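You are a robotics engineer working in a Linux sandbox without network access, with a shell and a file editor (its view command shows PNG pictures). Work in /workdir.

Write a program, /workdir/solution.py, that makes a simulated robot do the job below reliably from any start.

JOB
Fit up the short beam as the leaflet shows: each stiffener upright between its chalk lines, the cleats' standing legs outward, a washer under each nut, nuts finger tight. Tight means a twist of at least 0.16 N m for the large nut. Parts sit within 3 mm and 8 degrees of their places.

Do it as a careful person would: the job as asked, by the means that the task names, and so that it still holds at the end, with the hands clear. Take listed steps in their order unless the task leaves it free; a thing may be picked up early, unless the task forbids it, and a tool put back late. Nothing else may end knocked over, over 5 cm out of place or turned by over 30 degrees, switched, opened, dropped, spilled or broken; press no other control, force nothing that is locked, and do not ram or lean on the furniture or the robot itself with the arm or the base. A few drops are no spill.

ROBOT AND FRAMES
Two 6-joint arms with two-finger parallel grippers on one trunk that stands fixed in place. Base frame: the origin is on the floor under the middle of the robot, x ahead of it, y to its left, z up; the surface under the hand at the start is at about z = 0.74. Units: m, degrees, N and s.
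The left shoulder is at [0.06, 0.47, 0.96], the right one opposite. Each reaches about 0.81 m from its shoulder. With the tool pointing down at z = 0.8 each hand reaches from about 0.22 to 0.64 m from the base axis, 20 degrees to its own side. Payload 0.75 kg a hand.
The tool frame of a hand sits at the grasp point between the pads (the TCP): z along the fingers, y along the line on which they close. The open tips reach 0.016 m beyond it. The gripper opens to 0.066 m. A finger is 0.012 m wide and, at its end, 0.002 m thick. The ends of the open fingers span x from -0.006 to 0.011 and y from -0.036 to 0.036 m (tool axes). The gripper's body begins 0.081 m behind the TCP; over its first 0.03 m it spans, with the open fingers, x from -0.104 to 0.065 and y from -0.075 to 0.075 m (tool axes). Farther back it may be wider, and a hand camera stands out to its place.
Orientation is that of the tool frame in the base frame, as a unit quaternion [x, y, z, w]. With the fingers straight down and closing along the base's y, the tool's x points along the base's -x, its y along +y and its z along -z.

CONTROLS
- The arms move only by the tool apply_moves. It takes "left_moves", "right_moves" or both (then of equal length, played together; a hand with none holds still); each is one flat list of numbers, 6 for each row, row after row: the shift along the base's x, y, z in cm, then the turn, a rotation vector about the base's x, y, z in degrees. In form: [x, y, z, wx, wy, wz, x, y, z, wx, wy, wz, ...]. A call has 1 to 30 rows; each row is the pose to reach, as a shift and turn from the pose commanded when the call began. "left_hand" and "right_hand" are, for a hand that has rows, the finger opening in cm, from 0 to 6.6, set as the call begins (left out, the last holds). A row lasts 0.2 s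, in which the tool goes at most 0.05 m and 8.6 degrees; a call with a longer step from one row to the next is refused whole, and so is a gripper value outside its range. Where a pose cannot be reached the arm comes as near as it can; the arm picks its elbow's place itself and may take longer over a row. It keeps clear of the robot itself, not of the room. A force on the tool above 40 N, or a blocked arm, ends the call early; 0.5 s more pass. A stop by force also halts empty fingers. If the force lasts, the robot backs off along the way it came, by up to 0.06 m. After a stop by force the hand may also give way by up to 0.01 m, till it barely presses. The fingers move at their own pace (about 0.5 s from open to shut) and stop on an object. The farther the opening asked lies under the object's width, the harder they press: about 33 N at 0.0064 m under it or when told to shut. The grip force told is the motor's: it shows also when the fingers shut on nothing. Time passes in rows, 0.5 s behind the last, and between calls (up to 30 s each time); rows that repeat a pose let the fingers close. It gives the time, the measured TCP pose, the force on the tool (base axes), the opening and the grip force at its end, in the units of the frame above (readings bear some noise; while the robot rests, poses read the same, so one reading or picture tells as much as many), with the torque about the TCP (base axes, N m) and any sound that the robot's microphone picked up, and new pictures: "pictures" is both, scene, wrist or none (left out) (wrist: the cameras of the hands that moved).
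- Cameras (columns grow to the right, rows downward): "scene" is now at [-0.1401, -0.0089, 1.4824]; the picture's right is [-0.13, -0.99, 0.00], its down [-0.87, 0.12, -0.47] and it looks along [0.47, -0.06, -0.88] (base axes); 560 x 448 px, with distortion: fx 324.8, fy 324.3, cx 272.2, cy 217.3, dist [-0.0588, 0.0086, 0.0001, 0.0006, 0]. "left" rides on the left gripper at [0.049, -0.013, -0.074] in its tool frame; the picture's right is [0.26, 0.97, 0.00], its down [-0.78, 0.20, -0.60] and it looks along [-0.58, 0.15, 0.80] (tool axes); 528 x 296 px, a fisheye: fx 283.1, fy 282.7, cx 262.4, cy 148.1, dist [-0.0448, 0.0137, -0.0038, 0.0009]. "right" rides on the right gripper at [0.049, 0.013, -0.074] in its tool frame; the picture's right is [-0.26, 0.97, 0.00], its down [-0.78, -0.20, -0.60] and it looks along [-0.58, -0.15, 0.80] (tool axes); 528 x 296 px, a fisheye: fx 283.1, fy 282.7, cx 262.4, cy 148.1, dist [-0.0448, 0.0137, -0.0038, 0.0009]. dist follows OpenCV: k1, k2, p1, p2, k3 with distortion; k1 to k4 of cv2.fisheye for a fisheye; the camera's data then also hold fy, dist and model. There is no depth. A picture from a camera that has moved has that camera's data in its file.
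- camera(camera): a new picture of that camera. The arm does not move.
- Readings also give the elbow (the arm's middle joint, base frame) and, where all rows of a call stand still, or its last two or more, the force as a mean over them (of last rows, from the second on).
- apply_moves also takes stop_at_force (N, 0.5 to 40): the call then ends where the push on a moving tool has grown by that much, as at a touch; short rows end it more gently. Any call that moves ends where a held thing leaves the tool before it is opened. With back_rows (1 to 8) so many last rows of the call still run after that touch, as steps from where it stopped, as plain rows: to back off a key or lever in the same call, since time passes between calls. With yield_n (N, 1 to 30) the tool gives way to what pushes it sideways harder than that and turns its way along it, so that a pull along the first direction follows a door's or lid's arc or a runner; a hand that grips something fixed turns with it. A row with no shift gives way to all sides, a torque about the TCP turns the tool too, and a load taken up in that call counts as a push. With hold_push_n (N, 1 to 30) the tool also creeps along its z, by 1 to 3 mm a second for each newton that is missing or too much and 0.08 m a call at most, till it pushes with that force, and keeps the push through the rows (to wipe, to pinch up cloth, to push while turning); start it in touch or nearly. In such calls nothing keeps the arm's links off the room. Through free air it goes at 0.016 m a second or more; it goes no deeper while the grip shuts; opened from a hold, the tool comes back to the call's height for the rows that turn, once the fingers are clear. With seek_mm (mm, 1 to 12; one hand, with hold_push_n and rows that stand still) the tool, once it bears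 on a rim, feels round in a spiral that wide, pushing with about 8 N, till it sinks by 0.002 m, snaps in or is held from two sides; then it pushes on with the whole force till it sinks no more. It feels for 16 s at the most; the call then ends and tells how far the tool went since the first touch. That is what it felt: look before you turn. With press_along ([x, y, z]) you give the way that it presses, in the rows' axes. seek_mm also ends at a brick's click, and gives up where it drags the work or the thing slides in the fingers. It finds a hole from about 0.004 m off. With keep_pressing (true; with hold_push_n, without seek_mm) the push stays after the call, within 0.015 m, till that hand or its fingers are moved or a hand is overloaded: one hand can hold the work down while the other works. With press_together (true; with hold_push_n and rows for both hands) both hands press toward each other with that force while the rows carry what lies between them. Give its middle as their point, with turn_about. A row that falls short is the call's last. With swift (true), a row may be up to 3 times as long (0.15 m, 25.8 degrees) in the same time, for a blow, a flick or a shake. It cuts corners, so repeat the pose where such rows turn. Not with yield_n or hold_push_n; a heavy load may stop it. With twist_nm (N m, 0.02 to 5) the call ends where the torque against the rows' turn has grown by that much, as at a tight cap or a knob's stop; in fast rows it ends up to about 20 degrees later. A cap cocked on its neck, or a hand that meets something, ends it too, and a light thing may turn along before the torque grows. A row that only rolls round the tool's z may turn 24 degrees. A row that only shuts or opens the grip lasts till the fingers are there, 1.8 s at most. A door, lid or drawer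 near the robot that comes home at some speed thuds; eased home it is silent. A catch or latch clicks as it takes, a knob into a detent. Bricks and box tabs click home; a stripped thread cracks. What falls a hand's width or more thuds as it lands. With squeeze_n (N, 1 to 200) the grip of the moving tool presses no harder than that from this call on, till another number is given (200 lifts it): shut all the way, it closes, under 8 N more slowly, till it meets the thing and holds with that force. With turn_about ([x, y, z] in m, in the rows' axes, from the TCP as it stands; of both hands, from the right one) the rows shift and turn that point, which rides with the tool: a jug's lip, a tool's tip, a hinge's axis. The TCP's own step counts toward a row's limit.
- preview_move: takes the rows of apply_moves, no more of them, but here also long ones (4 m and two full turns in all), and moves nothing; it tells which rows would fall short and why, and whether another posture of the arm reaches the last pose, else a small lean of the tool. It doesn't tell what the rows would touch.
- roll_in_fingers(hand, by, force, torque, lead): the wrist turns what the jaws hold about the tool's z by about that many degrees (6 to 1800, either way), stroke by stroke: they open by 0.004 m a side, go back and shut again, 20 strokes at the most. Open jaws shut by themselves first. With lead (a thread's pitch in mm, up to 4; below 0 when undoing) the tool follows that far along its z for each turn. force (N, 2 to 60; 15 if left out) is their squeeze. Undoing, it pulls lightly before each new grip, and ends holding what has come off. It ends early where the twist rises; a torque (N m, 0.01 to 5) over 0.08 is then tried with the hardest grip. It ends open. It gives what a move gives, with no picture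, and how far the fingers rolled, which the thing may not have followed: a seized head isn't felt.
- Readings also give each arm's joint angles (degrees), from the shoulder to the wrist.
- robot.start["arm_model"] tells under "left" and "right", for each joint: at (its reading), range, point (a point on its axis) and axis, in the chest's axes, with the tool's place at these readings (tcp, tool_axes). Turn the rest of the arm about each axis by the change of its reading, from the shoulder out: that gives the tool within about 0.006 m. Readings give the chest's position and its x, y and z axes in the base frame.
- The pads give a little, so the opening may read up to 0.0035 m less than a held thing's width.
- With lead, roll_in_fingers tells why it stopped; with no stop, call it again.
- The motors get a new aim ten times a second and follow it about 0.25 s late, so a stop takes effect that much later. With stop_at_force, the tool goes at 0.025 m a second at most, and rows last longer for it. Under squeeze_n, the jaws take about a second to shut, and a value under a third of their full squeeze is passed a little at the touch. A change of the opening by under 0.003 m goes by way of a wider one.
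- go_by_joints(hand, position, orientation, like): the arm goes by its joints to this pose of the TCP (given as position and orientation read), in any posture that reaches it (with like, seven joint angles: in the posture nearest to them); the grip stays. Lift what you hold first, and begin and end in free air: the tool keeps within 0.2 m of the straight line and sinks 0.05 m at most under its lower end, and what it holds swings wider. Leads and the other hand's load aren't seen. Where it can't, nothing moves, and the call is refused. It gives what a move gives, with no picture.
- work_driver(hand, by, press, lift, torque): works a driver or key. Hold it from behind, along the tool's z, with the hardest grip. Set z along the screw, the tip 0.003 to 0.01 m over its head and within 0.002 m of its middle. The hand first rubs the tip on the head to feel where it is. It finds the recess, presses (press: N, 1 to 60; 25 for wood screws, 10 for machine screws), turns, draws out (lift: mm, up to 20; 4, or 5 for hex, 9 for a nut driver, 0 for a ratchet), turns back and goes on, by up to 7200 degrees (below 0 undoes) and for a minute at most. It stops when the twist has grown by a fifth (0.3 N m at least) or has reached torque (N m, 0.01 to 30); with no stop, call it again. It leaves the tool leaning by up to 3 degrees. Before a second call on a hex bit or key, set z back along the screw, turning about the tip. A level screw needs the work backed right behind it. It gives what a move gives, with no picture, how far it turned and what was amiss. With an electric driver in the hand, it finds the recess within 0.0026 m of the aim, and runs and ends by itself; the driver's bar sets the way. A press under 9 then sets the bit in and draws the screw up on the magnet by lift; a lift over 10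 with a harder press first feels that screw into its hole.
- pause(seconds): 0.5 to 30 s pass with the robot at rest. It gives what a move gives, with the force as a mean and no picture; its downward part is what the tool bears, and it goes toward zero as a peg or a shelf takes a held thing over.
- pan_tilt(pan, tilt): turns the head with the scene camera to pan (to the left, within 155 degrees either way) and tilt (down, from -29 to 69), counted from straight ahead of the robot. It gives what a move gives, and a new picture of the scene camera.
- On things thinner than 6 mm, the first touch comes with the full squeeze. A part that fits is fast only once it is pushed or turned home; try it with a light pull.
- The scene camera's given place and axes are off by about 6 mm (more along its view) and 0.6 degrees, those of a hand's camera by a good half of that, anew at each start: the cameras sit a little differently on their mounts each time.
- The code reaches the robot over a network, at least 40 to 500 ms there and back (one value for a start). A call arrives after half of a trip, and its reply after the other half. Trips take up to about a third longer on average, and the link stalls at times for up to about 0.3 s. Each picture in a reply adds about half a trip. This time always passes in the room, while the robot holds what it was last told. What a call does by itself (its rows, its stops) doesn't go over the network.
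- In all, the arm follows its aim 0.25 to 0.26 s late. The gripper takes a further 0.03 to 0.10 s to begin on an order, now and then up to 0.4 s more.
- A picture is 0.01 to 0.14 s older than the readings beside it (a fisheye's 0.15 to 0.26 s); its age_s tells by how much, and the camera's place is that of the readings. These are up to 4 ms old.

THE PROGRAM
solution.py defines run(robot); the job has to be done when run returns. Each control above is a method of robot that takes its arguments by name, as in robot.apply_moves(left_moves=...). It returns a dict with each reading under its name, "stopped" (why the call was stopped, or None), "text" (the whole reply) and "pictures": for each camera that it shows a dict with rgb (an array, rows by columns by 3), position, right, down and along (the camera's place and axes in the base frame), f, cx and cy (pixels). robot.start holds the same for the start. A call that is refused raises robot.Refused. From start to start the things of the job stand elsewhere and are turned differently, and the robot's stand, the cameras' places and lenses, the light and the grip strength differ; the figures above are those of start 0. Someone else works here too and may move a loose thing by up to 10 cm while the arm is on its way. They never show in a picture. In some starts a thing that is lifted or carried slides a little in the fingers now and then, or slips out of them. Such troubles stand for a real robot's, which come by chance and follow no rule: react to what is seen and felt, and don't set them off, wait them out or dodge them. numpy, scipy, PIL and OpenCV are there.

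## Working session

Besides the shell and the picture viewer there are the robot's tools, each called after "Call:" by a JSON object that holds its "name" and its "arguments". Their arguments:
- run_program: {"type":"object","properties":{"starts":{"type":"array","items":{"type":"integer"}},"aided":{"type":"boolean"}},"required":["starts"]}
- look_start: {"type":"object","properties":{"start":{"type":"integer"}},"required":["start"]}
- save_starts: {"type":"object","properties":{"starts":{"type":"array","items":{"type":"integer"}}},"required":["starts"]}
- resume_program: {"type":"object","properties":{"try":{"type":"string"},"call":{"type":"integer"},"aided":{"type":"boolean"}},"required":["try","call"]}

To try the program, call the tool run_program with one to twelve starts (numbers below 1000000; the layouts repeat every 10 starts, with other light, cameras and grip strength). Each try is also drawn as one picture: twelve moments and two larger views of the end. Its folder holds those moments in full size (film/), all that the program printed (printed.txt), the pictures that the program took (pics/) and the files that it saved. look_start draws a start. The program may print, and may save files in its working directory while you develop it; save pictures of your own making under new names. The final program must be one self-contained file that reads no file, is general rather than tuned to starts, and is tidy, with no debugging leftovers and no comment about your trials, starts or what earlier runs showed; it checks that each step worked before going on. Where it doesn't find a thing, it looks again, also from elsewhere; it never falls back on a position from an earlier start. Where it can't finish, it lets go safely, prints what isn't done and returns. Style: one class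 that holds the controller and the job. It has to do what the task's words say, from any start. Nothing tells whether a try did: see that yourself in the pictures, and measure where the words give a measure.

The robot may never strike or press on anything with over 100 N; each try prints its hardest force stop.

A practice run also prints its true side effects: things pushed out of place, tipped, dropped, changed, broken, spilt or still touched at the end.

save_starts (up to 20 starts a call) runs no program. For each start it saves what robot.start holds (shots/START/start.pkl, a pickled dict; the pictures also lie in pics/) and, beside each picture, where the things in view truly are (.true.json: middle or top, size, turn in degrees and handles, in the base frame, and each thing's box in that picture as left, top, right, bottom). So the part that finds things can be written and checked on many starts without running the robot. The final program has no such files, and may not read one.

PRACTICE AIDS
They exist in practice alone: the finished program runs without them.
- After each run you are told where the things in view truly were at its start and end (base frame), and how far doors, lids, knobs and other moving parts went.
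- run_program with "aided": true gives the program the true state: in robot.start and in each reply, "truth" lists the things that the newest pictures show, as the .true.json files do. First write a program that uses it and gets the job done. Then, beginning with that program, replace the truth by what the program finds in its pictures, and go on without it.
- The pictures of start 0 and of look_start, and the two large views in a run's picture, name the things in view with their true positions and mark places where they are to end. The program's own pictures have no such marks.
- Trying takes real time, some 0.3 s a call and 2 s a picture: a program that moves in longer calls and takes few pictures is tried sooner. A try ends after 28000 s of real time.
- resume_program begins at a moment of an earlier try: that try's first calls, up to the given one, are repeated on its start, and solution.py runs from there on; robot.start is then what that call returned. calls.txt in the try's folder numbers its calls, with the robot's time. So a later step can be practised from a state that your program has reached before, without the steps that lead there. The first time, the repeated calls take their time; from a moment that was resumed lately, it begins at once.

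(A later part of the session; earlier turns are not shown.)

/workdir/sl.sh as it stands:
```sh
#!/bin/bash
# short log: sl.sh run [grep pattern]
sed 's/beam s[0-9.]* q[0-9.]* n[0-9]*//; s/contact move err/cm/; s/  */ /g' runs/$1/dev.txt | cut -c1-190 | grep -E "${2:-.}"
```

```bash
cd /workdir && OMP_NUM_THREADS=1 python t19.py 033_start8{0..9} 2>&1 | cut -c1-200; cat t19.py
```

```text
033_start80 (0.473, 0.101) 185:19/21 190:19/17 191:-130/17 192:81/16 ... 244:10/5 245:8/5 251:6/5 | d 13
033_start80 (0.473, -0.2) 283:156/17 284:3/17 285:-151/16 286:-158/16 ... 347:154/5 348:149/5 349:147/5 | d 9
033_start80 (0.419, 0.098) 365:-173/20 369:-173/17 370:37/17 371:-112/16 ... 424:-174/5 425:-179/5 426:178/5 | d 9
033_start80 (0.417, -0.2) 442:-136/17 443:70/17 444:-84/16 445:-91/16 ... 497:-140/5 498:-145/5 504:-149/5 | d 13
033_start81 (0.467, 0.15) 194:-98/17 195:108/17 196:-46/16 197:-53/16 ... 253:-106/5 254:-107/5 260:-110/5 | d 12
033_start81 (0.523, 0.15) 277:-138/17 278:69/17 279:-5/16 287:-158/15 ... 324:11/6 325:-140/5 326:-152/5 | d 14
033_start81 (0.523, -0.15) 351:40/17 352:-106/17 353:-165/16 361:46/15 ... 419:31/5 420:30/5 427:28/5 | d 12
033_start81 (0.467, -0.15) 442:-139/17 443:72/17 444:-78/16 445:-93/16 ... 499:-145/5 500:-148/5 506:-152/5 | d 13
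033_start82 (0.522, 0.151) 172:171/21 175:170/20 177:170/17 178:15/17 ... 226:167/5 230:161/5 236:158/5 | d 13
033_start82 (0.467, 0.15) 254:-164/17 255:48/17 256:-100/16 257:-115/16 ... 315:-163/5 316:-169/5 317:-174/5 | d 10
033_start82 (0.523, -0.15) 334:-147/17 335:65/17 336:-84/16 337:-92/16 ... 404:-145/5 405:-152/5 406:-155/5 | d 8
033_start82 (0.467, -0.151) 420:-134/21 422:-136/17 423:72/17 424:-82/16 ... 478:-143/5 479:-145/5 486:-148/5 | d 14
033_start83 (0.473, 0.1) 168:101/17 169:-47/17 170:-136/16 171:-137/16 ... 234:92/5 235:91/5 242:90/5 | d 11
033_start83 (0.417, 0.1) 260:175/17 261:21/17 262:-96/16 263:-97/16 ... 316:167/5 323:164/5 324:163/5 | d 12
033_start83 (0.473, -0.2) 349:156/17 350:2/17 351:-152/16 352:-159/16 ... 412:148/5 413:146/5 420:144/5 | d 12
033_start83 (0.417, -0.2) 436:-140/17 437:67/17 438:-88/16 439:-95/16 ... 496:-145/5 497:-149/5 504:-152/5 | d 12
033_start84 (0.517, 0.15) 297:-32/17 298:-121/17 306:-119/17 307:86/16 ... 358:-43/5 365:-46/5 366:-45/5 | d 13
033_start84 (0.573, 0.15) 383:126/17 384:-21/17 391:-89/16 395:-90/16 ... 516:117/5 519:112/5 526:110/5 | d 16
033_start84 (0.573, -0.15) 557:122/17 558:-12/17 567:-74/16 571:-73/16 ... 707:111/5 708:110/5 713:108/5 | d 14
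033_start84 (0.517, -0.15) 727:106/17 728:-40/17 729:-107/16 737:105/15 ... 790:95/5 796:92/5 797:93/5 | d 13
033_start85 (0.417, 0.1) 178:133/17 179:-16/17 180:-163/16 181:-178/16 ... 244:126/5 245:124/5 251:121/5 | d 12
033_start85 (0.473, -0.2) 268:-145/17 269:61/17 270:-86/16 271:-93/16 ... 322:-151/5 323:-154/5 328:-157/5 | d 12
033_start85 (0.417, -0.2) 344:37/17 345:-112/17 346:99/16 347:92/16 ... 399:30/5 400:28/5 401:27/5 | d 10
033_start85 (0.473, 0.1) 421:-79/17 422:-124/17 430:-123/17 431:87/16 ... 490:-85/5 491:-88/5 497:-92/5 | d 13
033_start86 (0.622, 0.05) 207:-38/21 208:-39/17 209:-48/17 216:-50/17 ... 429:-45/5 434:-46/5 440:-47/5 | d 9
033_start86 (0.567, 0.05) 454:-31/17 455:-67/17 464:-71/17 465:-122/17 ... 775:-43/5 783:-46/5 784:-47/5 | d 16
033_start86 (0.623, -0.25) 813:49/17 814:-80/17 815:-81/17 821:-143/16 ... 955:40/5 966:38/5 972:36/5 | d 13
033_start86 (0.567, -0.25) 999:147/17 1000:-7/17 1001:-161/16 1002:-168/16 ... 1054:138/5 1055:136/5 1062:133/5 | d 14
033_start87 (0.623, 0.1) 241:81/17 242:23/17 248:2/17 249:-46/17 ... 501:76/5 507:73/5 515:72/5 | d 9
033_start87 (0.567, 0.1) 535:-142/19 536:-141/20 538:-141/21 539:-138/17 ... 701:-150/5 707:-151/5 713:-152/5 | d 10
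033_start87 (0.623, -0.2) 731:45/17 732:-65/17 733:-66/17 737:-67/17 ... 866:38/5 867:36/5 873:34/5 | d 11
033_start87 (0.567, -0.2) 892:149/17 893:-4/17 894:-158/16 895:-165/16 ... 959:142/5 960:140/5 966:137/5 | d 12
033_start88 (0.623, 0.15) 227:49/17 228:-59/17 233:-61/17 234:-105/17 ... 375:43/5 380:37/5 392:36/5 | d 13
033_start88 (0.567, 0.15) 420:72/17 421:-82/17 422:-89/17 423:-90/17 ... 488:114/6 489:61/5 501:59/5 | d 13
033_start88 (0.623, -0.15) 520:155/17 521:73/17 528:27/17 533:2/17 ... 690:141/5 696:140/5 697:139/5 | d 16
033_start88 (0.567, -0.15) 716:137/19 719:138/17 720:-11/17 721:-26/17 ... 817:133/5 818:128/5 825:125/5 | d 12
033_start89 (0.523, 0.2) 177:150/17 178:2/17 179:-147/16 180:-161/16 ... 233:142/5 240:138/5 246:137/5 | d 13
033_start89 (0.467, 0.2) 262:-32/17 263:179/17 264:29/16 265:14/16 ... 319:-46/5 324:-45/5 325:-46/5 | d 14
033_start89 (0.523, -0.1) 341:161/17 342:8/17 343:-146/16 344:-154/16 ... 415:154/5 416:151/5 421:148/5 | d 13
033_start89 (0.467, -0.1) 439:-136/17 440:75/17 441:-76/16 442:-91/16 ... 493:-137/5 494:-144/5 500:-147/5 | d 11
import sys,pickle,numpy as np
# total true turn of each nut from its placing to the end
def load(run):
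    f=open(f'runs/{run}/log.pkl','rb')
    while 1:
        try: n,kw,r=pickle.load(f); yield n,kw,r.get('truth'),r
        except EOFError: return
for run in sys.argv[1:]:
    tr={}
    for i,(n,kw,T,r) in enumerate(load(run)):
        for t in T or []:
            if t['name']=='large nut' and 0.80<t['foot_top_z'][0]<0.8215 and t['tilt']<6:
                k=next((k for k in tr if np.hypot(k[0]-t['centre'][0],k[1]-t['centre'][1])<0.01),tuple(t['centre'][:2]))
                s=tr.setdefault(k,[])
                if not s or s[-1][1:]!=(t['yaw'],t['foot_top_z'][0]): s.append((i,t['yaw'],t['foot_top_z'][0]))
    for k,s in tr.items():
        print(run,k,' '.join(f"{i}:{y:.0f}/{z*1000-800:.0f}" for i,y,z in s[:4]),'...',' '.join(f"{i}:{y:.0f}/{z*1000-800:.0f}" for i,y,z in s[-3:]),'| d',f"{(s[0][1]-s[-1][1]+180)%360-180:.0f}")
```

```bash
cd /workdir && ./sl.sh 033_start88 | grep -n -B14 -A30 "washer is not on its seat" | cut -c1-170
```

```text
52-100/229s seated True [ -0.1 -162.6 43.4] y-90 lean0.0 true [0.594, -0.163] z0.795 y-89 t0
53-100/229s PLAN washer [-173.9 187.6 4. ] y-90 -> 0 seat left c1.5 t-20 h-70>-174 0s
54-102/240s see True s0.97 q0.68 n66 [-175.1 186.4 3.7] y-90 moved [-1.2 -1.2 -0.3] true [0.42, 0.186] z0.756 y-90 t0
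55-103/242s see True s0.93 q0.72 n78 [-175. 186.1 3.9] y-90 moved [ 0.1 -0.2 0.2] beam nofit true [0.42, 0.186] z0.756 y-90 t0
56-106/246s grasp w 0.0268 27.2 off [-0.2 -1.2 -0.1]
57-107/252s held [0.1 0. 0.3] [-0.1 -0.3 -0. ] at [ 26.8 151.2 90.5] y-174 lean0.5 true [0.621, 0.152] z0.841 y164 t4
58-108/254s held [-0.1 -0. -0.1] [-0. -0.1 -0. ] at [ 27.3 150.1 72.5] y-174 lean0.3 true [0.622, 0.15] z0.823 y164 t4
59-109/255s cm [-0. -0.4 1.3] F [1.3, -1.3, 1.8] [ 28. 149.6 60.7] y-174
60-110/256s cm [-0.4 0.1 -0.3] F [3.7, -1.8, 1.0] [ 27.6 150.1 58.2] y-174
61-111/257s cm [-0.5 0. -0.2] F [-2.7, 2.5, 1.0] [ 27.5 150. 53.3] y-174
62-114/261s seated False [ 27.5 150. 53.3] y-174 lean0.0 true [0.622, 0.15] z0.801 y164 t0
63-115/268s see False nofit [ 27.5 150. 53.3] y-174 moved [0. 0. 0.] true [0.622, 0.15] z0.801 y164 t0
64-116/271s see False nofit [ 27.5 150. 53.3] y-174 moved [0. 0. 0.] true [0.622, 0.15] z0.801 y164 t0
65-116/271s CONFIRM washer [ 27.5 150. 53.3] y-174 -> True [ 26. 149.9 51.7] y-174 true [0.622, 0.15] z0.801 y164 t0 1s
66:PRINT Trouble: the washer is not on its seat
67-116/271s PLAN washer [ 26. 149.9 51.7] y-174 -> 0 seat left c3.2 t-20 h-174>-178 2s
68-118/283s see False nofit [ 26. 149.9 51.7] y-174 moved [0. 0. 0.] true [0.622, 0.15] z0.801 y164 t0
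69-124/296s see False nofit [ 26. 149.9 51.7] y-174 moved [0. 0. 0.] true [0.623, 0.151] z0.801 y170 t0
70-125/299s see False nofit [ 26. 149.9 51.7] y-174 moved [0. 0. 0.] true [0.623, 0.151] z0.801 y170 t0
71-125/299s CONFIRM washer [ 26. 149.9 51.7] y-174 -> True [ 26.1 150.3 51.7] y-174 true [0.623, 0.151] z0.801 y170 t0 2s
72-125/299s grasp w 0.0661 0.0 off None
73-PRINT Trouble: the fingers missed the washer
74-125/299s PLAN washer [ 26.1 150.3 51.7] y-174 -> 0 seat left c3.2 t-20 h-174>-178 2s
75-127/311s see False nofit [ 26.1 150.3 51.7] y-174 moved [0. 0. 0.] true [0.623, 0.151] z0.801 y170 t0
76-133/323s see False nofit [ 26.1 150.3 51.7] y-174 moved [0. 0. 0.] true [0.623, 0.15] z0.801 y165 t0
77-134/327s see False nofit [ 26.1 150.3 51.7] y-174 moved [0. 0. 0.] true [0.623, 0.15] z0.801 y165 t0
78-134/327s CONFIRM washer [ 26.1 150.3 51.7] y-174 -> True [ 26.3 151.2 51.4] y-174 true [0.623, 0.15] z0.801 y165 t0 2s
79-134/327s grasp w 0.0658 0.0 off None
80-PRINT Trouble: the fingers missed the washer
81-134/327s PLAN washer [ 26.3 151.2 51.4] y-174 -> 0 seat left c3.3 t-20 h-174>-178 2s
82-136/339s see False nofit [ 26.3 151.2 51.4] y-174 moved [0. 0. 0.] true [0.623, 0.15] z0.801 y165 t0
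83-139/343s grasp w 0.0265 27.2 off [-1.2 -0.3 0. ]
84-140/346s held [ 2.7 -0. 1. ] [ 0. 1.3 -0. ] at [ 30.7 151.8 91.4] y-178 lean1.1 true [0.625, 0.152] z0.841 y160 t1
85-141/348s held [-1.6 0.3 1.9] [-0.6 0.1 -0. ] at [ 27.2 149.5 72.1] y-178 lean0.6 true [0.623, 0.15] z0.824 y160 t2
86-146/354s cm [-0.4 0.3 -1. ] F [-0.8, 0.7, 0.9] [ 27.5 150.3 58.3] y-178
87-147/355s cm [-0.7 -0.5 -1.3] F [0.4, 0.3, -1.8] [ 27.2 149.5 57.1] y-178
88-148/356s cm [-0.6 0.1 -2.9] F [4.9, -3.1, -2.1] [ 27.4 150.2 50.6] y-178
89-151/360s seated True [ 27.2 150.3 48.3] y180 lean0.0 true [0.623, 0.15] z0.801 y160 t0
90-151/360s PLAN washer [-174. 133.6 4. ] y-90 -> 1 seat left c0.6 t-10 h-30>81 1s
91-152/367s see True s0.91 q0.71 n62 [-175.7 132.1 4.9] y-90 moved [-1.7 -1.5 0.9] true [0.42, 0.132] z0.756 y-90 t0
92-153/369s see True s0.97 q0.79 n77 [-175.9 132.2 5.7] y-90 moved [-0.2 0.1 0.8] beam nofit true [0.42, 0.132] z0.756 y-90 t0
93-157/374s grasp w 0.0271 26.9 off [-0.7 0.4 0.2]
94-158/380s held [-0.7 0.2 2.6] [-0.2 10.2 -0. ] at [-28.4 151.2 90.9] y81 L10 lean10.1 true [0.566, 0.152] z0.839 y19 t8
95-PRINT Trouble: the washer has slid too far in the fingers
96-158/380s PUTASIDE left
```

```bash
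cd /workdir && cat ovm.py && ls runs/033_start88/ov | sed -n 1,400p | grep -E "^01(1[0-9]|2[0-9]|51)" && python ovm.py 033_start88:114 033_start88:115 033_start88:116 033_start88:151 && cat src/g_handle.py
```

```text
import sys,cv2,glob,numpy as np
# ovm.py run:call ... -> v/a.png (overlay pictures of the dev logger)
ims=[]
for a in sys.argv[1:]:
    r,n=a.split(':'); f=sorted(glob.glob(f'runs/{r}/ov/{int(n):04d}_*'),key=lambda f:'see' not in f)[0]
    im=cv2.imread(f); im=cv2.resize(im,(660,int(660*im.shape[0]/im.shape[1]))); cv2.putText(im,r[9:]+' '+f.split('/')[-1],(5,18),0,0.55,(0,255,255),2); ims.append(im[:372])
ims+=[ims[0]*0]*(len(ims)%2); h=min(i.shape[0] for i in ims)
cv2.imwrite('v/a.png',np.vstack([np.hstack([j[:h] for j in ims[i:i+2]]) for i in range(0,len(ims),2)]))
0114_seated.jpg
0115_see.jpg
0116_id0.jpg
0116_id1.jpg
0116_see.jpg
0118_see.jpg
0124_see.jpg
0125_id0.jpg
0125_id1.jpg
0125_see.jpg
0127_see.jpg
0151_seated.jpg

    # ------------------------------------------------------------ handling

    def use(self, hand):
        """Makes room for a hand by parking the other."""
        self.park("left" if hand == "right" else "right")

    def view_of(self, hand, tool, back):
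        """A free pose drawn back along the fingers, from which the camera sees the place between them."""
        view, solids = tool @ frame((0, 0, -back)), self.solids()
        while self.room(hand, round(self.arms[hand].opening, 3), view, solids) < 0.005:
            view = shifted(view, 0.005 * UP)
        return from_polar(hand, to_polar(hand, view), REACH)

    def reach_for(self, part, way):
        """Closes in on a part, looking as it goes. Returns False if the part lies otherwise than planned for."""
        hand, grip, planned = way.grip.hand, inverse(part.pose) @ way.tool, inverse(self.beam) @ part.pose
        liftable = self.can_lift(part, part.pose)
        self.use(hand)
        for step, back in enumerate((0.075, 0.035, 0.035)[part.seen_close:]):
            before = inverse(self.beam) @ part.pose
            go = self.move if step else self.travel
            go(hand, self.view_of(hand, part.pose @ grip, back), opening=way.grip.opening, look=True)
            if not self.sight_part(self.look(hand), part, 0.012 if part.seen_close else 0.02) and not part.confirmed:
                self.confirm(part)
                return False
            change = untwist(inverse(planned) @ inverse(self.beam) @ part.pose)
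            if np.linalg.norm(change[:3]) > 0.008 or np.linalg.norm(change[3:]) > 6 * DEG:
                return False
            if liftable and not self.can_lift(part, part.pose):
                return False
            tool, solids = part.pose @ grip, self.solids(part) if self.fallen(part) else self.solids()
            if self.strain(hand, tool) > 1.1 or self.room(hand, way.grip.opening, tool, solids) < 0.001:
                return False
            if back < 0.05 and apart(before, inverse(self.beam) @ part.pose) < 0.004:
                break
        part.confirmed = False
        self.move(hand, tool @ frame((0, 0, -0.012)), 0.015)
        self.move(hand, tool, 0.004)
        self.settle(hand, tool, 0.001, 2)
        if np.linalg.norm(gap(self.tool(hand), tool)[:3]) > 0.003:
            part.seen_close = False
            raise RuntimeError(f"the hand did not get to the {part.kind}")
        return True

    def gripping(self, hand):
        width = self.arms[hand].grip.width
        return min(width - 0.004, width * 0.8) < self.reply[hand + "_grip_width"] < width * 1.25 + 0.001

    def shut(self, grip):
        """Shuts the fingers. Returns whether they hold something of the grip's width."""
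        self.arms[grip.hand].grip = grip
        self.send(grip.hand, [self.arms[grip.hand].aim], 0.0)
        return self.gripping(grip.hand)

    def grasp(self, part, grip):
        hand, arm = grip.hand, self.arms[grip.hand]
        if not self.shut(grip):
            self.relax(hand, grip.opening)
            self.confirm(part)
            raise RuntimeError(f"the fingers missed the {part.kind}")
        turn = wrap(yaw_of(inverse(part.pose) @ self.tool(hand) @ inverse(grip.pose)), PERIOD[part.kind] * DEG)
        lying = part.pose @ level((0, 0, 0), yaw_of(inverse(part.pose) @ self.tool(hand) @ inverse(grip.pose)) - turn)
        off = untwist(inverse(self.tool(hand)) @ lying @ grip.pose) * (1, 0, 1, 0, 1, 0)
        arm.part, arm.hold, part.holder = part, twist(off) @ inverse(grip.pose), None

    def let_go(self, hand, opening):
        """Opens without a jerk, notes where the part was left, and draws back for a look at it."""
        arm = self.arms[hand]
        part, pose = arm.part, self.tool(hand) @ arm.hold
        self.relax(hand, opening)
        part.pose, part.stray, arm.part = level(pose[:3, 3], yaw_of(pose)), False, None
        self.move(hand, self.view_of(hand, self.tool(hand), 0.04), 0.012, look=True)
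        return self.look(hand)

    def tool_for(self, hand, pose, planned):
        """The tool's pose that brings the held part to a pose, as near upright as room and reach allow."""
        arm = self.arms[hand]
        error = gap(planned @ arm.hold, pose)[3:]
        if arm.part.kind in ("washer", "nut"):
            error = np.cross((planned @ arm.hold)[:3, 2], UP)
        options = []
        for share in (1, 0.5, 0):
            tool = moved(planned, np.r_[0, 0, 0, error * share])
            tool = shifted(tool, pose[:3, 3] - (tool @ arm.hold)[:3, 3])
            if np.linalg.norm(error) * (1 - share) < 4 * DEG:
                room = self.room(hand, KINDS[arm.part.kind].release, tool, self.solids())
                cost = max(self.strain(hand, tool, 0.02) - 1, 0) * 3 + max(0.002 - room, 0) * 500 + (1 - share) / 10
                options.append(SimpleNamespace(tool=tool, cost=cost))
        if cheapest(options).cost > 2:
            raise RuntimeError(f"the {arm.part.kind} has slid too far in the fingers")
        return cheapest(options).tool

    def work_loose(self, hand, way):
        """Pulls steadily at a nut that may stick under the beam, no harder than the grip bears. Tells if it came."""
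        start = self.tool(hand)
        along = abs(way @ start[:3, 1])
        for limit in [0.006] + [0.0105] * 12:
            pull = way / max(along / 0.018, np.sqrt(max(way @ way - along ** 2, 0)) / limit, 1)
            goal = shifted(start, (self.tool(hand) - start)[:3, 3] * (1, 1, 0) + pull)
            if self.move(hand, goal, 0.006, free=False):
                break
            came = apart(self.tool(hand), goal) < 0.45 * np.linalg.norm(pull)
            if not came:
                self.reply = self.robot.pause(seconds=6)
            if came or apart(self.tool(hand), start) > 0.014 or not self.gripping(hand):
                return self.gripping(hand)
        return False

    def drag(self, hand, goal):
        """Slides the held part over the bench, which bears its weight, and sees how far it has come."""
        arm, start = self.arms[hand], self.tool(hand)
        part, way = arm.part, (goal - start)[:3, 3] * (1, 1, 0)
        if part.kind != "nut" or self.work_loose(hand, way):
            self.move(hand, shifted(start, way - 0.001 * UP), 0.008, free=False)
        self.leave(hand, arm.grip.opening + 0.006)

    def leave(self, hand, opening):
        """Lets go of a part on the bench, and finds how it lies."""
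        arm = self.arms[hand]
        part, leaning = arm.part, lean_of(self.tool(hand) @ arm.hold) > 20 * DEG
        pic = self.let_go(hand, opening)
        part.pose = level((*part.pose[:2, 3], self.beam[2, 3] - BEARER), yaw_of(part.pose))
        part.seen_close, part.stray = False, leaning
        if leaning or not self.sight_part(pic, part, 0.025):
            part.stray = True
            self.confirm(part)

    def set_down(self, hand, put, grip):
        """Puts the held part on the bench."""
        arm, pose = self.arms[hand], put @ inverse(grip.pose)
        arm.load = KINDS[arm.part.kind].mass
        self.hop(hand, shifted(put, 0.025 * UP), look=True)
        self.look(hand)
        tool = put if lean_of(pose) > 20 * DEG else self.tool_for(hand, pose, put)
        self.move(hand, shifted(tool, 0.006 * UP), 0.01, free=tool is not put)
        self.move(hand, shifted(tool, -0.002 * UP), 0.003, free=False)
        self.leave(hand, grip.opening)

    def put_aside(self, hand):
        """Puts the held part on a free place of the bench nearby; if it cannot stand there, then as it lay.
        Where the fingertips reach below it, it is let go that much higher."""
        arm, here = self.arms[hand], self.tool(hand)
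        part, grip = arm.part, SimpleNamespace(**{**vars(arm.grip), "pose": inverse(arm.hold)})
        for rise, leans in product((0, 0.006, 0.012, 0.02), ([], RESTS[part.kind][1:])):
            spots = [shifted(spot, rise * UP) for spot in self.free_spots(part, leans)]
            if way := self.way_down(part, grip, here, spots):
                return self.set_down(hand, way.tool, grip)
        raise RuntimeError(f"there is no room to put the {part.kind} down")

    def take_along(self, part, leg):
        """Drags or carries a part to another place on the bench."""
        grip, put = leg.take.grip, inverse(self.beam) @ leg.put
        if self.reach_for(part, leg.take):
            self.grasp(part, grip)
            if leg.manner == "drag":
                self.drag(grip.hand, self.beam @ put)
            else:
                self.set_down(grip.hand, self.beam @ put, grip)

    def shove(self, part, grips):
        """Rakes a part that none of these grips gets at to a better place."""
        if not (way := self.way_to_shove(part, grips)):
            self.confirm(part)
            raise RuntimeError(f"no way was found to move a {part.kind}")
        if self.reach_for(part, way):
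            hand = way.grip.hand
            behind = shifted(self.tool(hand), -way.dip * UP)
            self.move(hand, behind, 0.004, free=False)
            self.move(hand, shifted(behind, way.shift), 0.006, free=False)
            self.move(hand, shifted(self.tool(hand), (way.dip + 0.01) * UP), 0.008, free=False)
            part.pose, part.stray = shifted(part.pose, 0.8 * way.shift), True
            self.confirm(part)

    def stand_up(self, part):
        """Takes a part that has fallen over. A stiffener is passed to the other hand, which sets it upright;
        any other part is put down leaning, so that it tips to a better rest."""
        grips, leans = rescue_grips(part.kind, rest_of(part.kind, part.pose))
        takes = self.ways_to_take(part, grips, 0.03, 0.0)[:12]
        if not takes or not self.can_lift(part, part.pose):
            leg = takes and self.detour(part, takes, [], True)
            return self.take_along(part, leg) if leg else self.shove(part, grips)
        spots = self.free_spots(part, leans) if leans else []
        puts = (self.way_down(part, way.grip, way.tool, spots) if leans else self.meeting(way.grip) for way in takes)
        take, put = next(((take, put) for take, put in zip(takes, puts) if put), (takes[0], None))
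        if self.reach_for(part, take):
            self.grasp(part, take.grip)
            if put and leans:
                return self.set_down(take.grip.hand, put.tool, take.grip)
            if put:
                self.hand_over(take.grip.hand, put)
            self.put_aside((put or take).grip.hand)

    def meeting(self, grip):
        """Where a stiffener held by its long edges is best shown to the other hand, and that hand's grip on it."""
        giver, takes, ways = grip.hand, [], []
        solids = placed(hand_shape(giver, grip.opening), grip.pose)
        for take, turn in product(grips_for("stiffener", True, True), (0, np.pi)):
            pose = level((0, 0, 0), turn) @ take.pose
            if take.hand != giver and clearance(hand_shape(take.hand, take.opening), pose, solids) > 0.008:
                takes.append(SimpleNamespace(**{**vars(take), "pose": pose}))
        for x, yaw, roll, take in product((0.33, 0.38), range(0, 360, 20), (35, 45, 55), takes):
            pose = frame((x, 0, self.beam[2, 3] + 0.17), rot_z(yaw * DEG) @ rot_x(roll * DEG))
            strain = max(self.strain(giver, pose @ grip.pose), self.strain(take.hand, pose @ take.pose))
            if strain < 0.95 and SIDE[giver] * (pose @ (take.pose - grip.pose))[1, 2] > 0.7:
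                ways.append(SimpleNamespace(pose=pose, grip=take, cost=strain + take.cost))
        return cheapest(ways)

    def hand_over(self, giver, meeting):
        arm, grip = self.arms[giver], meeting.grip
        part, taker, arm.load = arm.part, grip.hand, KINDS[arm.part.kind].mass
        self.travel(giver, meeting.pose @ inverse(arm.hold), look=True)
        self.look(giver)
        self.settle(giver, meeting.pose @ inverse(arm.hold), 0.002)
        tool = self.tool(giver) @ arm.hold @ grip.pose
        self.travel(taker, tool @ frame((0, 0, -0.09)), opening=grip.opening)
        self.move(taker, tool, 0.01, free=False)
        if np.linalg.norm(gap(self.tool(taker), tool)[:3]) > 0.008 or not self.shut(grip):
            self.relax(taker, grip.opening)
            self.move(taker, tool @ frame((0, 0, -0.09)), 0.015)
            self.park(taker)
            raise RuntimeError("the stiffener could not be passed to the other hand")
        other, arm.part = self.arms[taker], None
        other.part, other.hold, other.load = part, inverse(grip.pose), arm.load
        self.relax(giver, arm.grip.opening)
        self.move(giver, self.tool(giver) @ frame((0, 0, -0.09)), 0.015)
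        self.park(giver)

    def askew(self, hand, tool):
        """The turn about its middle that gives a held stiffener room between the flanges, and the hand most ease."""
        middle, solids = frame((tool @ self.arms[hand].hold)[:3, 3]), self.solids()
        ways = []
        for turn in np.array([18, -18, 14, -14, 10, -10]) * DEG:
            turned = middle @ level((0, 0, 0), turn) @ inverse(middle) @ tool
            strain = self.strain(hand, turned, KINDS["stiffener"].hover)
            if strain < 1 and self.room(hand, PLATE_THICK, turned, solids) > 0.002:
                ways.append(SimpleNamespace(turn=turn, cost=strain - 10 * abs(turn)))
        return cheapest(ways).turn if ways else 0.0

    def insert(self, hand, seat, put, grip):
        """Carries the held part over its seat and lowers it till it is home; it feels round if it stands on top.
        A stiffener goes down askew and is squared on the web."""
        arm, kind = self.arms[hand], self.arms[hand].part.kind
        facts, put, arm.load = KINDS[kind], inverse(self.beam) @ put, KINDS[kind].mass
        last = (put @ inverse(grip.pose))[2, 3] - seat[2, 3]
        inside, nudge, turn = max(facts.entry - facts.probe, last), np.zeros(3), 0.0

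        def at(height):
            goal = self.beam @ put @ inverse(grip.pose) @ level((0, 0, 0), turn)
            return shifted(self.tool_for(hand, goal, goal @ grip.pose), nudge + (height - last) * UP)

        def off_seat():
            if not self.gripping(hand):
                raise RuntimeError(f"the {kind} slipped out")
            return (self.tool(hand) @ arm.hold - at(0) @ arm.hold)[:3, 3]

        def lower(height, stride):
            self.move(hand, at(height), stride, free=False)
            return off_seat()

        def is_in(off):
            return off[2] - inside + (np.linalg.norm(off[:2]) + 0.001) * (kind == "nut") < 0.004

        def enter():
            self.travel(hand, at(facts.hover + 0.008), look=True)
            self.look(hand)
            for x, y in ((0, 0), (0, 0), (1, 0), (-1, 0), (0, 1), (0, -1), (2, 0), (-2, 0)):
                nudge[:2] = 0.0022 * np.array([x + y, 0] if kind == "stiffener" else [x, y]) * (1 + (turn != 0))
                self.move(hand, at(facts.entry + 0.006), 0.012, look=True)
                self.look(hand)
                self.settle(hand, at(facts.entry + 0.004))
                if is_in(lower(inside - 0.004 * (kind == "nut"), 0.003)):
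                    return
                if kind == "cleat":
                    circle = [shifted(at(inside), 0.003 * rot_z(a)[:, 0]) for a in np.arange(13) * np.pi / 6]
                    self.follow(hand, circle + [at(inside)], free=False)
                    if is_in(off_seat()):
                        return
                self.move(hand, shifted(self.tool(hand), 0.008 * UP), 0.008, free=False)
            raise RuntimeError(f"the {kind} would not go in")

        if kind == "stiffener" and not (self.sits_in(arm.part, self.beam @ seat) and off_seat()[2] < 0.002):
            turn = self.askew(hand, at(0))
        if not self.sits_in(arm.part, self.beam @ seat):
            enter()
        for _ in range(5 if last < inside - 0.001 else 0):
            lower(last + 0.004, 0.005)
            if turn:
                lower(-0.003, 0.002)
                turn, nudge[:] = 0.0, 0
                self.follow(hand, between(self.tool(hand), at(0.001), 0.002, 2 * DEG), free=False)
                nudge[0] = off_seat()[0]
            off = lower(last - 0.001, 0.002)
            if off[2] > last + 0.002:
                off = lower(last - 0.003, 0.002)
            if kind != "stiffener" or abs(off[1]) < 0.0012 and off[2] < 0.004:
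                break
            if off[2] > 0.004:
                turn = self.askew(hand, at(0))

    def is_seated(self, pic, part, seat, within=0.002, share=0.6):
        """Measures a part against its seat; a stiffener at its top, whose edges show best.
        A part that is not seen there at all counts as a stray."""
        kind, goal = part.kind, self.beam @ seat
        turn = yaw_of(part.pose) - yaw_of(goal)
        goal = goal @ level((0, 0, 0), turn - wrap(turn, PERIOD[kind] * DEG))
        spread = {"stiffener": spread_of((0.0005, 0.002, 0.001), (0.15, 0.5, 1.5)),
                  "cleat": spread_of((0.001, 0.001, 0.002), (1, 1, 1.5)),
                  "washer": spread_of((0.0006, 0.0006, 0.003), (1, 1, 1.5))}[kind]
        fit = search(pic, SHAPES[kind], goal, spread, self.solids(part))
        part.stray = not fit or fit.share < share
        if part.stray:
            return False
        top = frame(PLATE_TALL * (kind == "stiffener") * UP)
        part.pose = level((fit.pose @ top - top)[:3, 3], yaw_of(fit.pose))
        error = untwist(inverse(goal @ top) @ fit.pose @ top)
        if kind == "washer":
            return error[2] < 0.012
        return np.linalg.norm(error[:3]) < within * (1 + (kind == "cleat")) and np.linalg.norm(error[3:]) < 4 * DEG
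```

View /workdir/v/a.png

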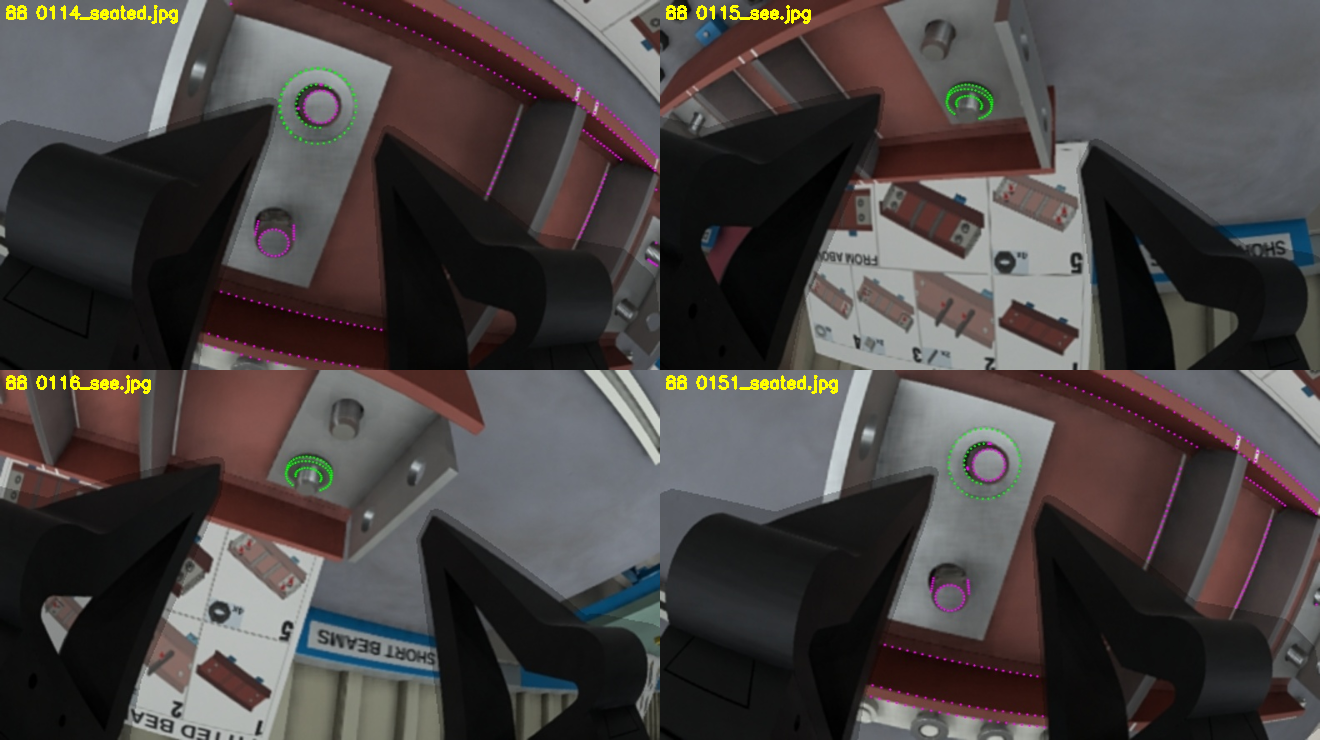

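```bash
cd /workdir && cat src/e_find.py
```

```text
    # ------------------------------------------------------------ finding things

    def add(self, kind, pose, holder=None, stray=False):
        """A stray has fallen, and may lie anywhere in any attitude. The allowance is how far along the beam
        the hand has to aim beside a stiffener's seat for it to end up there."""
        self.things.append(SimpleNamespace(kind=kind, pose=pose, holder=holder, stray=stray, seat=None,
                                           seen_close=False, confirmed=False, tight=False, allowance=0.0))
        return self.things[-1]

    def forget(self, part):
        self.things, self.searched = [thing for thing in self.things if thing is not part], False
        if part.stray and self.dropped is None:
            self.dropped = part.pose[:3, 3]

    def lose(self, part, point):
        """Forgets a part that has fallen from a point, and notes the place below it."""
        self.forget(part)
        over_beam = depth_in(placed(CHANNEL, self.beam)[0], point[None] + 0.03 * UP)[0] > 0
        self.dropped = np.r_[point[:2], self.beam[2, 3] + (WEB_TOP if over_beam else -BEARER)]

    def all_of(self, kind):
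        return [thing for thing in self.things if thing.kind == kind]

    def seat_of(self, part):
        return self.beam @ KINDS[part.kind].seats[part.seat]

    def loose(self, kind):
        return [part for part in self.all_of(kind) if part.seat is None]

    def missing(self, kind):
        return len(KINDS[kind].seats) - len(self.all_of(kind))

    def scene_picture(self):
        """A picture from the head, with its pose put right by the beam, and the parked hands masked out."""
        pic = picture(self.robot.camera(camera="scene")["pictures"]["scene"])
        spread = adjoint(inverse(self.beam) @ pic.pose) @ spread_of(0.008, 0.8)
        fit = search(pic, SHAPES["beam"], self.beam, spread, self.solids(fixed=False))
        if fit and fit.share > 0.5:
            pic.pose = self.beam @ inverse(fit.pose) @ pic.pose
        for hand in SIDE:
            cover_solids(pic, placed(hand_shape(hand, 0.066), self.tool(hand)), 4)
        return pic

    def find_workplace(self):
        """Finds the beam, the leaflet and the bench."""
        for pan, tilt in ((0, 50), (0, 42), (15, 55), (-15, 55)):
            fit = find_beam(picture(self.robot.pan_tilt(pan=pan, tilt=tilt)["pictures"]["scene"]))
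            if fit:
                break
        else:
            raise RuntimeError("the beam was not found")
        self.beam = self.beam_guess = level((*fit.pose[:2, 3], BENCH_Z + BEARER), wrap(yaw_of(fit.pose), np.pi))
        pic = self.scene_picture()
        cover_solids(pic, placed(SHAPES["beam"], self.beam), 1)
        if fit := find_leaflet(pic, self.beam):
            cover_solids(pic, placed(SHAPES["leaflet"], self.add("leaflet", fit.pose).pose))
        self.bench = find_bench(pic, self.beam)

    def notice_fixtures(self, pic):
        """Adds the washers' rack and the stiffeners' holders, with what they hold, if they are still unknown."""
        for kind, count, form, content in (("rack", 1, "rack", "washer"), ("holder", 1, "full holder", "stiffener"),
                                           ("holder", 2, "full holder", "stiffener")):
            if len(self.all_of(kind)) >= count or not self.missing(content):
                continue
            view = copied(pic)
            cover_solids(view, self.solids(fixed=False) + placed(SHAPES["beam"], self.beam), 1)
            keep_to(view, self.bench)
            if fit := find_fixture(view, form, self.beam):
                fixture = self.add(kind, level((*fit.pose[:2, 3], self.beam[2, 3] - BEARER), yaw_of(fit.pose)))
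                for place in (PEGS if kind == "rack" else [SLOT])[:self.missing(content)]:
                    self.add(content, fixture.pose @ place, fixture)

    def notice_stowed(self, pic):
        """Adds a stiffener that has fallen back into its holder, or a washer onto a peg of the rack."""
        for holder in self.all_of("holder"):
            if self.missing("stiffener") and self.is_new("stiffener", holder.pose @ SLOT):
                fit = search(pic, SHAPES["full holder"], holder.pose, spread_of((0.002, 0.002, 0.0005), 0.5))
                if fit and fit.size > 30 and fit.share > 0.8 and rim_shade(pic, fit.pose) < 0.85:
                    self.add("stiffener", holder.pose @ SLOT, holder)
        for rack, peg in product(self.all_of("rack"), PEGS):
            if self.missing("washer") and self.is_new("washer", rack.pose @ peg):
                spread = spread_of((0.003, 0.003, 0.0005), 0.5)
                fit = search(pic, SHAPES["washer"], rack.pose @ peg, spread, self.solids(rack))
                if fit and fit.quality > 0.6 and self.convincing_stray(pic, "washer", fit):
                    self.add("washer", level(fit.pose[:3, 3]), rack)

    def convincing(self, pic, kind, fit):
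        if kind == "nut" and not pic.fisheye and (fit.quality < 0.56 or darkness(pic, self.beam, fit.pose) > 0.7):
            return False
        if kind == "nut" and pic.fisheye and self.on_bench(fit.pose):
            return fit.size > 8 and fit.share > 0.7 and contrast(pic, fit.pose) < 0.68
        return fit.size > 4 and fit.share > 0.66 and fit.quality > 0.48

    def ground(self, *without):
        return ground_map(self.solids(*without), self.beam[2, 3] - BEARER)

    def search_area(self, pic):
        """The room over the bench; a hand's camera also sees the strip that the robot hides from its head."""
        return hull(np.r_[self.bench.corners, self.bench.corners - (0.05 * pic.fisheye, 0, 0)])

    def is_new(self, kind, pose):
        """Whether a place is neither that of a known part nor one where a close look has just found none."""
        others = self.all_of(kind) + [part for part in self.refuted if part.kind == kind]
        return all(middles_apart(kind, part.pose, pose) > 0.018 for part in others)

    def spot(self, pic, kind, known):
        """The poses of what looks like a part of a kind on the bench, best first; of the things known only these."""
        pic, area, found = copied(pic), self.search_area(pic), []
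        cover_solids(pic, self.solids(*known, fixed=False))
        cover_solids(pic, placed(SHAPES["beam"], self.beam), 1)
        keep_to(pic, area)
        for fit in scan(pic, kind, self.beam, area):
            others = [body for pose in found for body in placed(SHAPES[kind], shifted(pose, -0.002 * UP))]
            if self.convincing(pic, kind, fit) and clearance(SHAPES[kind], fit.pose, others) > -0.001:
                found.append(level((*fit.pose[:2, 3], self.beam[2, 3] - BEARER), yaw_of(fit.pose)))
        return found

    def unexplained(self, pic, kind, *without):
        """A picture without the known things; of those on which a part of this kind may lie, only without the edges."""
        pic, solids, light = copied(pic), self.solids(*without), not KINDS[kind].mass
        mask_edges(pic, SHAPES["beam"], self.beam, solids)
        for thing in self.things:
            if any(thing is other for other in without):
                continue
            below = self.dropped is not None and apart(thing.pose, frame(self.dropped)) < 0.12
            bears = (thing.kind == "cleat" and below) if kind == "stiffener" else (thing.kind == "rack" and light)
            if thing.seat is not None or bears:
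                mask_edges(pic, SHAPES[thing.kind], thing.pose, solids)
            else:
                cover_solids(pic, placed(SHAPES[thing.kind], thing.pose), 3)
        return pic

    @staticmethod
    def convincing_stray(pic, kind, fit):
        """Whether a fit rests on enough edges, and on edges that run in more than one direction."""
        length = np.ptp(SHAPES[kind].edges[:, :2]) * pic.focal[0] / np.linalg.norm((fit.pose - pic.pose)[:3, 3])
        least, most = np.linalg.eigvalsh(fit.info[:3, :3])[1:]
        if kind == "nut" and contrast(pic, fit.pose) > 0.85 or fit.size < length * (0.7 if kind == "washer" else 0.35):
            return False
        ample = min(fit.size / 150, 1) * pic.fisheye * (KINDS[kind].mass > 0)
        return (fit.share > 0.78 - 0.08 * ample and fit.quality > 0.45 - 0.03 * ample
                and least > most * (0.03 if pic.fisheye else 0.18))

    def spans_beam(self, kind, fit):
        """Whether a fit is that of a stiffener standing square in the beam, where the flanges hide its ends."""
        pose = inverse(self.beam) @ fit.pose
        within = (np.abs(pose[:3, 3] - WEB_TOP * UP) < (0.004, 0.13, 0.003)).all() and abs(pose[0, 0]) > 0.98
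        return kind == "stiffener" and within and lean_of(pose) < 3 * DEG and fit.share > 0.92 and fit.size > 40

    def strays_in(self, view, kind, area, leaning, *without):
        """The convincing fits of a fallen part within an area of an unexplained picture, best first."""
        fits = rummage(view, kind, self.ground(*without), area, self.solids(*without), leaning)
        return [fit for fit in fits if self.convincing_stray(view, kind, fit) or self.spans_beam(kind, fit)]

    def notice(self, pic, kind):
        """Adds the loose parts of a kind that a picture shows, in place of any that have gone from the bench."""
        strays_only, heavy = kind in ("stiffener", "washer"), KINDS[kind].mass > 0
        if (strays_only or self.dropped is not None) and self.missing(kind) and (pic.fisheye or heavy):
            for leaning in (False, True)[:1 + pic.fisheye]:
                for fit in self.strays_in(self.unexplained(pic, kind), kind, self.search_area(pic), leaning):
                    if self.is_new(kind, fit.pose):
                        self.add(kind, fit.pose, stray=True)
                        return
        if strays_only:
            return
        known = [part for part in self.loose(kind) if self.on_bench(part.pose) and not part.stray]
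        found, view = self.spot(pic, kind, known), copied(pic)
        cover_solids(view, self.solids(*known), 1)
        gone = [part for part in known if all(apart(part.pose, pose) > 0.018 for pose in found)
                and in_view(view, pixels_of(view, part.pose[None, :3, 3]), 10)[0]]
        for pose in found[:len(KINDS[kind].seats)]:
            if self.is_new(kind, pose):
                if not self.missing(kind) and gone:
                    self.forget(gone.pop())
                if self.missing(kind):
                    self.add(kind, pose, stray=self.dropped is not None)

    def notice_seated(self, pic, kind):
        """Adds a part that has fallen right onto its studs."""
        for index, rise in product(self.open_seats(kind), (0.012, 0.006, 0.0) if kind == "nut" else (0.0,)):
            seat = KINDS[kind].seats[index]
            pose = shifted(self.beam @ seat, rise * UP)
            likely = self.dropped is not None and (kind != "nut" or apart(pose, frame(self.dropped)) < 0.03)
            if likely and kind != "stiffener" and self.missing(kind) and index in self.open_seats(kind):
                part = self.add(kind, pose)
                part.seat = index
                if kind == "nut" and not self.sight_nut(pic, part, 0.78):
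                    self.forget(part)
                elif kind != "nut" and not self.is_seated(pic, part, seat, share=0.78):
                    self.forget(part)

    def survey(self):
        for hand in SIDE:
            self.park(hand)
        pic = self.scene_picture()
        self.notice_fixtures(pic)
        for kind in ("nut", "cleat", "stiffener", "washer"):
            if self.missing(kind) or any(self.on_bench(part.pose) for part in self.loose(kind)):
                self.notice(pic, kind)

    def peer_at(self, point, distance=0.17, shun=None):
        """Brings the better placed hand's camera to look at a point, if need be from aside of the line that is the
        x axis of a pose. Gives its picture, or None."""
        views = []
        for hand, tilt, turn in product(SIDE, (-20, -5, 10, 25, 40), (0, 40, -40, 90, -90)):
            tool = pointing(point, bearing_of(hand, point) + turn * DEG, tilt * DEG)
            tool = tool @ frame((0.3 * distance, 0, -distance))
            for _ in range(3):
                tool = tool @ frame(np.array([0.4, 0, -1]) * (self.aloft(hand, tool) - tool)[2, 3])
            strain = self.strain(hand, tool)
            if strain < 0.9 and self.room(hand, 0.066, tool, self.solids()) > 0.01:
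                aside = 1 if shun is None else np.linalg.norm((inverse(shun) @ tool @ MOUNT[hand])[1:3, 3]) / 0.1
                cost = strain + (tilt + 20) / 40 + abs(turn) / 90 + 4 * max(1 - aside, 0)
                views.append(SimpleNamespace(hand=hand, tool=tool, cost=cost))
        if not views:
            return None
        view = cheapest(views)
        self.use(view.hand)
        self.travel(view.hand, view.tool, opening=0.066, look=True)
        return self.look(view.hand)

    def identify(self, pics, part):
        """Finds how a part lies about its believed place, as all the pictures bear out best. Tells if it is there."""
        kind, middle, solids, options = part.kind, middle_of(part.kind, part.pose), self.solids(part), []
        views = [self.unexplained(pic, kind, part) for pic in pics]
        reach = np.array([1, 1, 4]) * (0.06 if KINDS[kind].mass else 0.025)
        for leaning, view in product((False, True), views):
            if leaning and options and cheapest(options).share > 0.85:
                break
            fits = self.strays_in(view, kind, box(middle - reach, middle + reach), leaning, part)[:12]
            believed = search(view, SHAPES[kind], part.pose, spread_of(0.001, 0.5), solids)
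            for fit in fits + [believed] * bool(believed and believed.share > 0.88 and believed.size > 18):
                checks = [refine(other, SHAPES[kind], fit.pose, spread_of(0.0015, 1), solids) for other in views]
                checks = [check for check in checks if check and check.size > 0.3 * fit.size]
                if (share := min((check.share for check in checks), default=0)) > 0.62:
                    cost = -sum(check.value - 0.3 * check.size for check in checks)
                    options.append(SimpleNamespace(pose=fit.pose, share=share, cost=cost))
        if options:
            part.pose, part.stray, part.seen_close = cheapest(options).pose, True, True
        return bool(options)

    def confirm(self, part):
        """Looks closely at a part from two sides; if it is not there, what else the pictures show takes its place."""
        pics, shun, part.seen_close = [], None, False
        while len(pics) < 2 and not part.seen_close:
            if not (pic := self.peer_at(middle_of(part.kind, part.pose), 0.14, shun)):
                break
            pics, shun = pics + [pic], frame(pic.pose[:3, 3], part.pose[:3, :3])
            self.sight_part(pic, part, 0.025)
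        part.confirmed = part.seen_close or self.identify(pics, part)
        if not part.confirmed:
            self.forget(part)
            self.refuted.append(part)
            for pic in pics[-1:]:
                self.notice(pic, part.kind)

    def scout(self, kind):
        """Searches where a part fell, then with the head, then with the hands' cameras in the beam and all over."""
        x, y, z = self.beam[:3, 3]
        points, self.refuted = [None], []
        if self.dropped is not None:
            below = [holder.pose for holder in self.all_of("holder") if apart(holder.pose, frame(self.dropped)) < 0.04]
            beside = [carry(pose, (0, aside, 0)) for pose in below for aside in (-0.07, 0.07) if kind == "stiffener"]
            in_beam = list(carry(self.beam, [(0, along, WEB_TOP) for along in (-0.12, 0.12, 0)]))
            points = [self.dropped, *beside, None, *in_beam]
        grid = np.array([(row, y + across, z - BEARER) for across in (-0.24, -0.06, 0.12, 0.3, 0.48, -0.42)
                         for row in (max(self.bench.low[0], 0.22) + 0.03, x - 0.12, x + 0.02, x + 0.14)])
        near = np.linalg.norm(grid - self.dropped, axis=1) if self.dropped is not None else grid[:, 0]
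        for point in points + list(grid[np.argsort(near, kind="stable")]):
            checked = self.all_of(kind)
            if point is None:
                self.survey()
            elif pic := self.peer_at(point):
                self.notice_fixtures(pic)
                self.notice_stowed(pic)
                self.notice_seated(pic, kind)
                self.notice(pic, kind)
            for _ in range(4):
                if fresh := [part for part in self.loose(kind) if all(part is not other for other in checked)]:
                    checked.append(fresh[0])
                    self.confirm(fresh[0])
            if not self.missing(kind):
                self.dropped = None
                break
        else:
            self.dropped = self.beam[:3, 3] + WEB_TOP * UP if self.dropped is None else self.dropped
        self.searched = True

    def look(self, hand):
        """The hand's picture, with the camera's pose checked against the beam and what it holds found anew."""
        arm, pic = self.arms[hand], self.hand_picture(hand)
        rest = copied(pic)
        if arm.part:
            thing, tool = SHAPES[arm.part.kind], self.tool(hand)
            spread = adjoint(inverse(arm.hold)) @ spread_of((0.001, 0.0003, 0.001), (1, 1.5, 0.4))
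            fits = [search(pic, thing, tool @ arm.hold, spread * (k, 1, k, 1, k, 1)) for k in (1, 4)]
            fit = max(filter(None, fits), key=lambda fit: fit.value + 2 * (fit is fits[0]), default=None)
            if fit and fit.share > 0.6:
                arm.hold = inverse(tool) @ fit.pose
            cover_solids(rest, placed(thing, tool @ arm.hold), 3)
        self.sight_beam(hand, rest)
        pic.pose = rest.pose
        return pic

    def sight_stray(self, pic, part):
        """Like sight_part, for a fallen part whose attitude is known."""
        kind, view = part.kind, self.unexplained(pic, part.kind, part)
        fit = polish_fallen(view, kind, part.pose, self.ground(part), self.solids(part))
        if not fit or fit.share < 0.62 or middles_apart(kind, fit.pose, part.pose) > 0.008:
            return False
        if np.linalg.norm(gap(part.pose, fit.pose)[3:]) < np.pi / 2:
            part.pose = fit.pose
        return True

    def sight_part(self, pic, part, reach=0.012):
        """Finds a resting part's exact pose near where it is believed to be. Returns whether it is there."""
        if part.stray:
            return part.seen_close and self.sight_stray(pic, part)
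        kind, pose, blockers = part.kind, part.pose, self.solids(part)
        if kind == "stiffener" and part.holder:
            kind, pose, blockers = "full holder", part.pose @ inverse(SLOT), []
        within = 180 if kind == "nut" or part.kind != "stiffener" and not part.seen_close else 8
        found = hunt(pic, edge_field(pic), SHAPES[kind], pose, yaws_of(kind, within), reach)
        fits = [polish(pic, SHAPES[kind], start, blockers, 0.001) for _, start in [(0, pose)] + found[:3]]
        fit = max(filter(None, fits), key=lambda fit: fit.value, default=None)
        expected = fit and part.kind == "stiffener" and apart(fit.pose, pose) < 0.006 and fit.share > 0.62
        if not fit or not (self.convincing(pic, kind, fit) or expected):
            return False
        if kind == "full holder":
            part.holder.pose, fit.pose = fit.pose, fit.pose @ SLOT
            fit = refine(pic, SHAPES["stiffener"], fit.pose, spread_of((0.0005, 0.0003, 0.0003), 0.2),
                         self.solids(part), reaches=(4, 3)) or fit
        turn = wrap(yaw_of(fit.pose) - yaw_of(part.pose), PERIOD[part.kind] * DEG) * (part.kind != "washer")
        part.pose, part.seen_close = level(fit.pose[:3, 3], yaw_of(part.pose) + turn), True
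        return True
```

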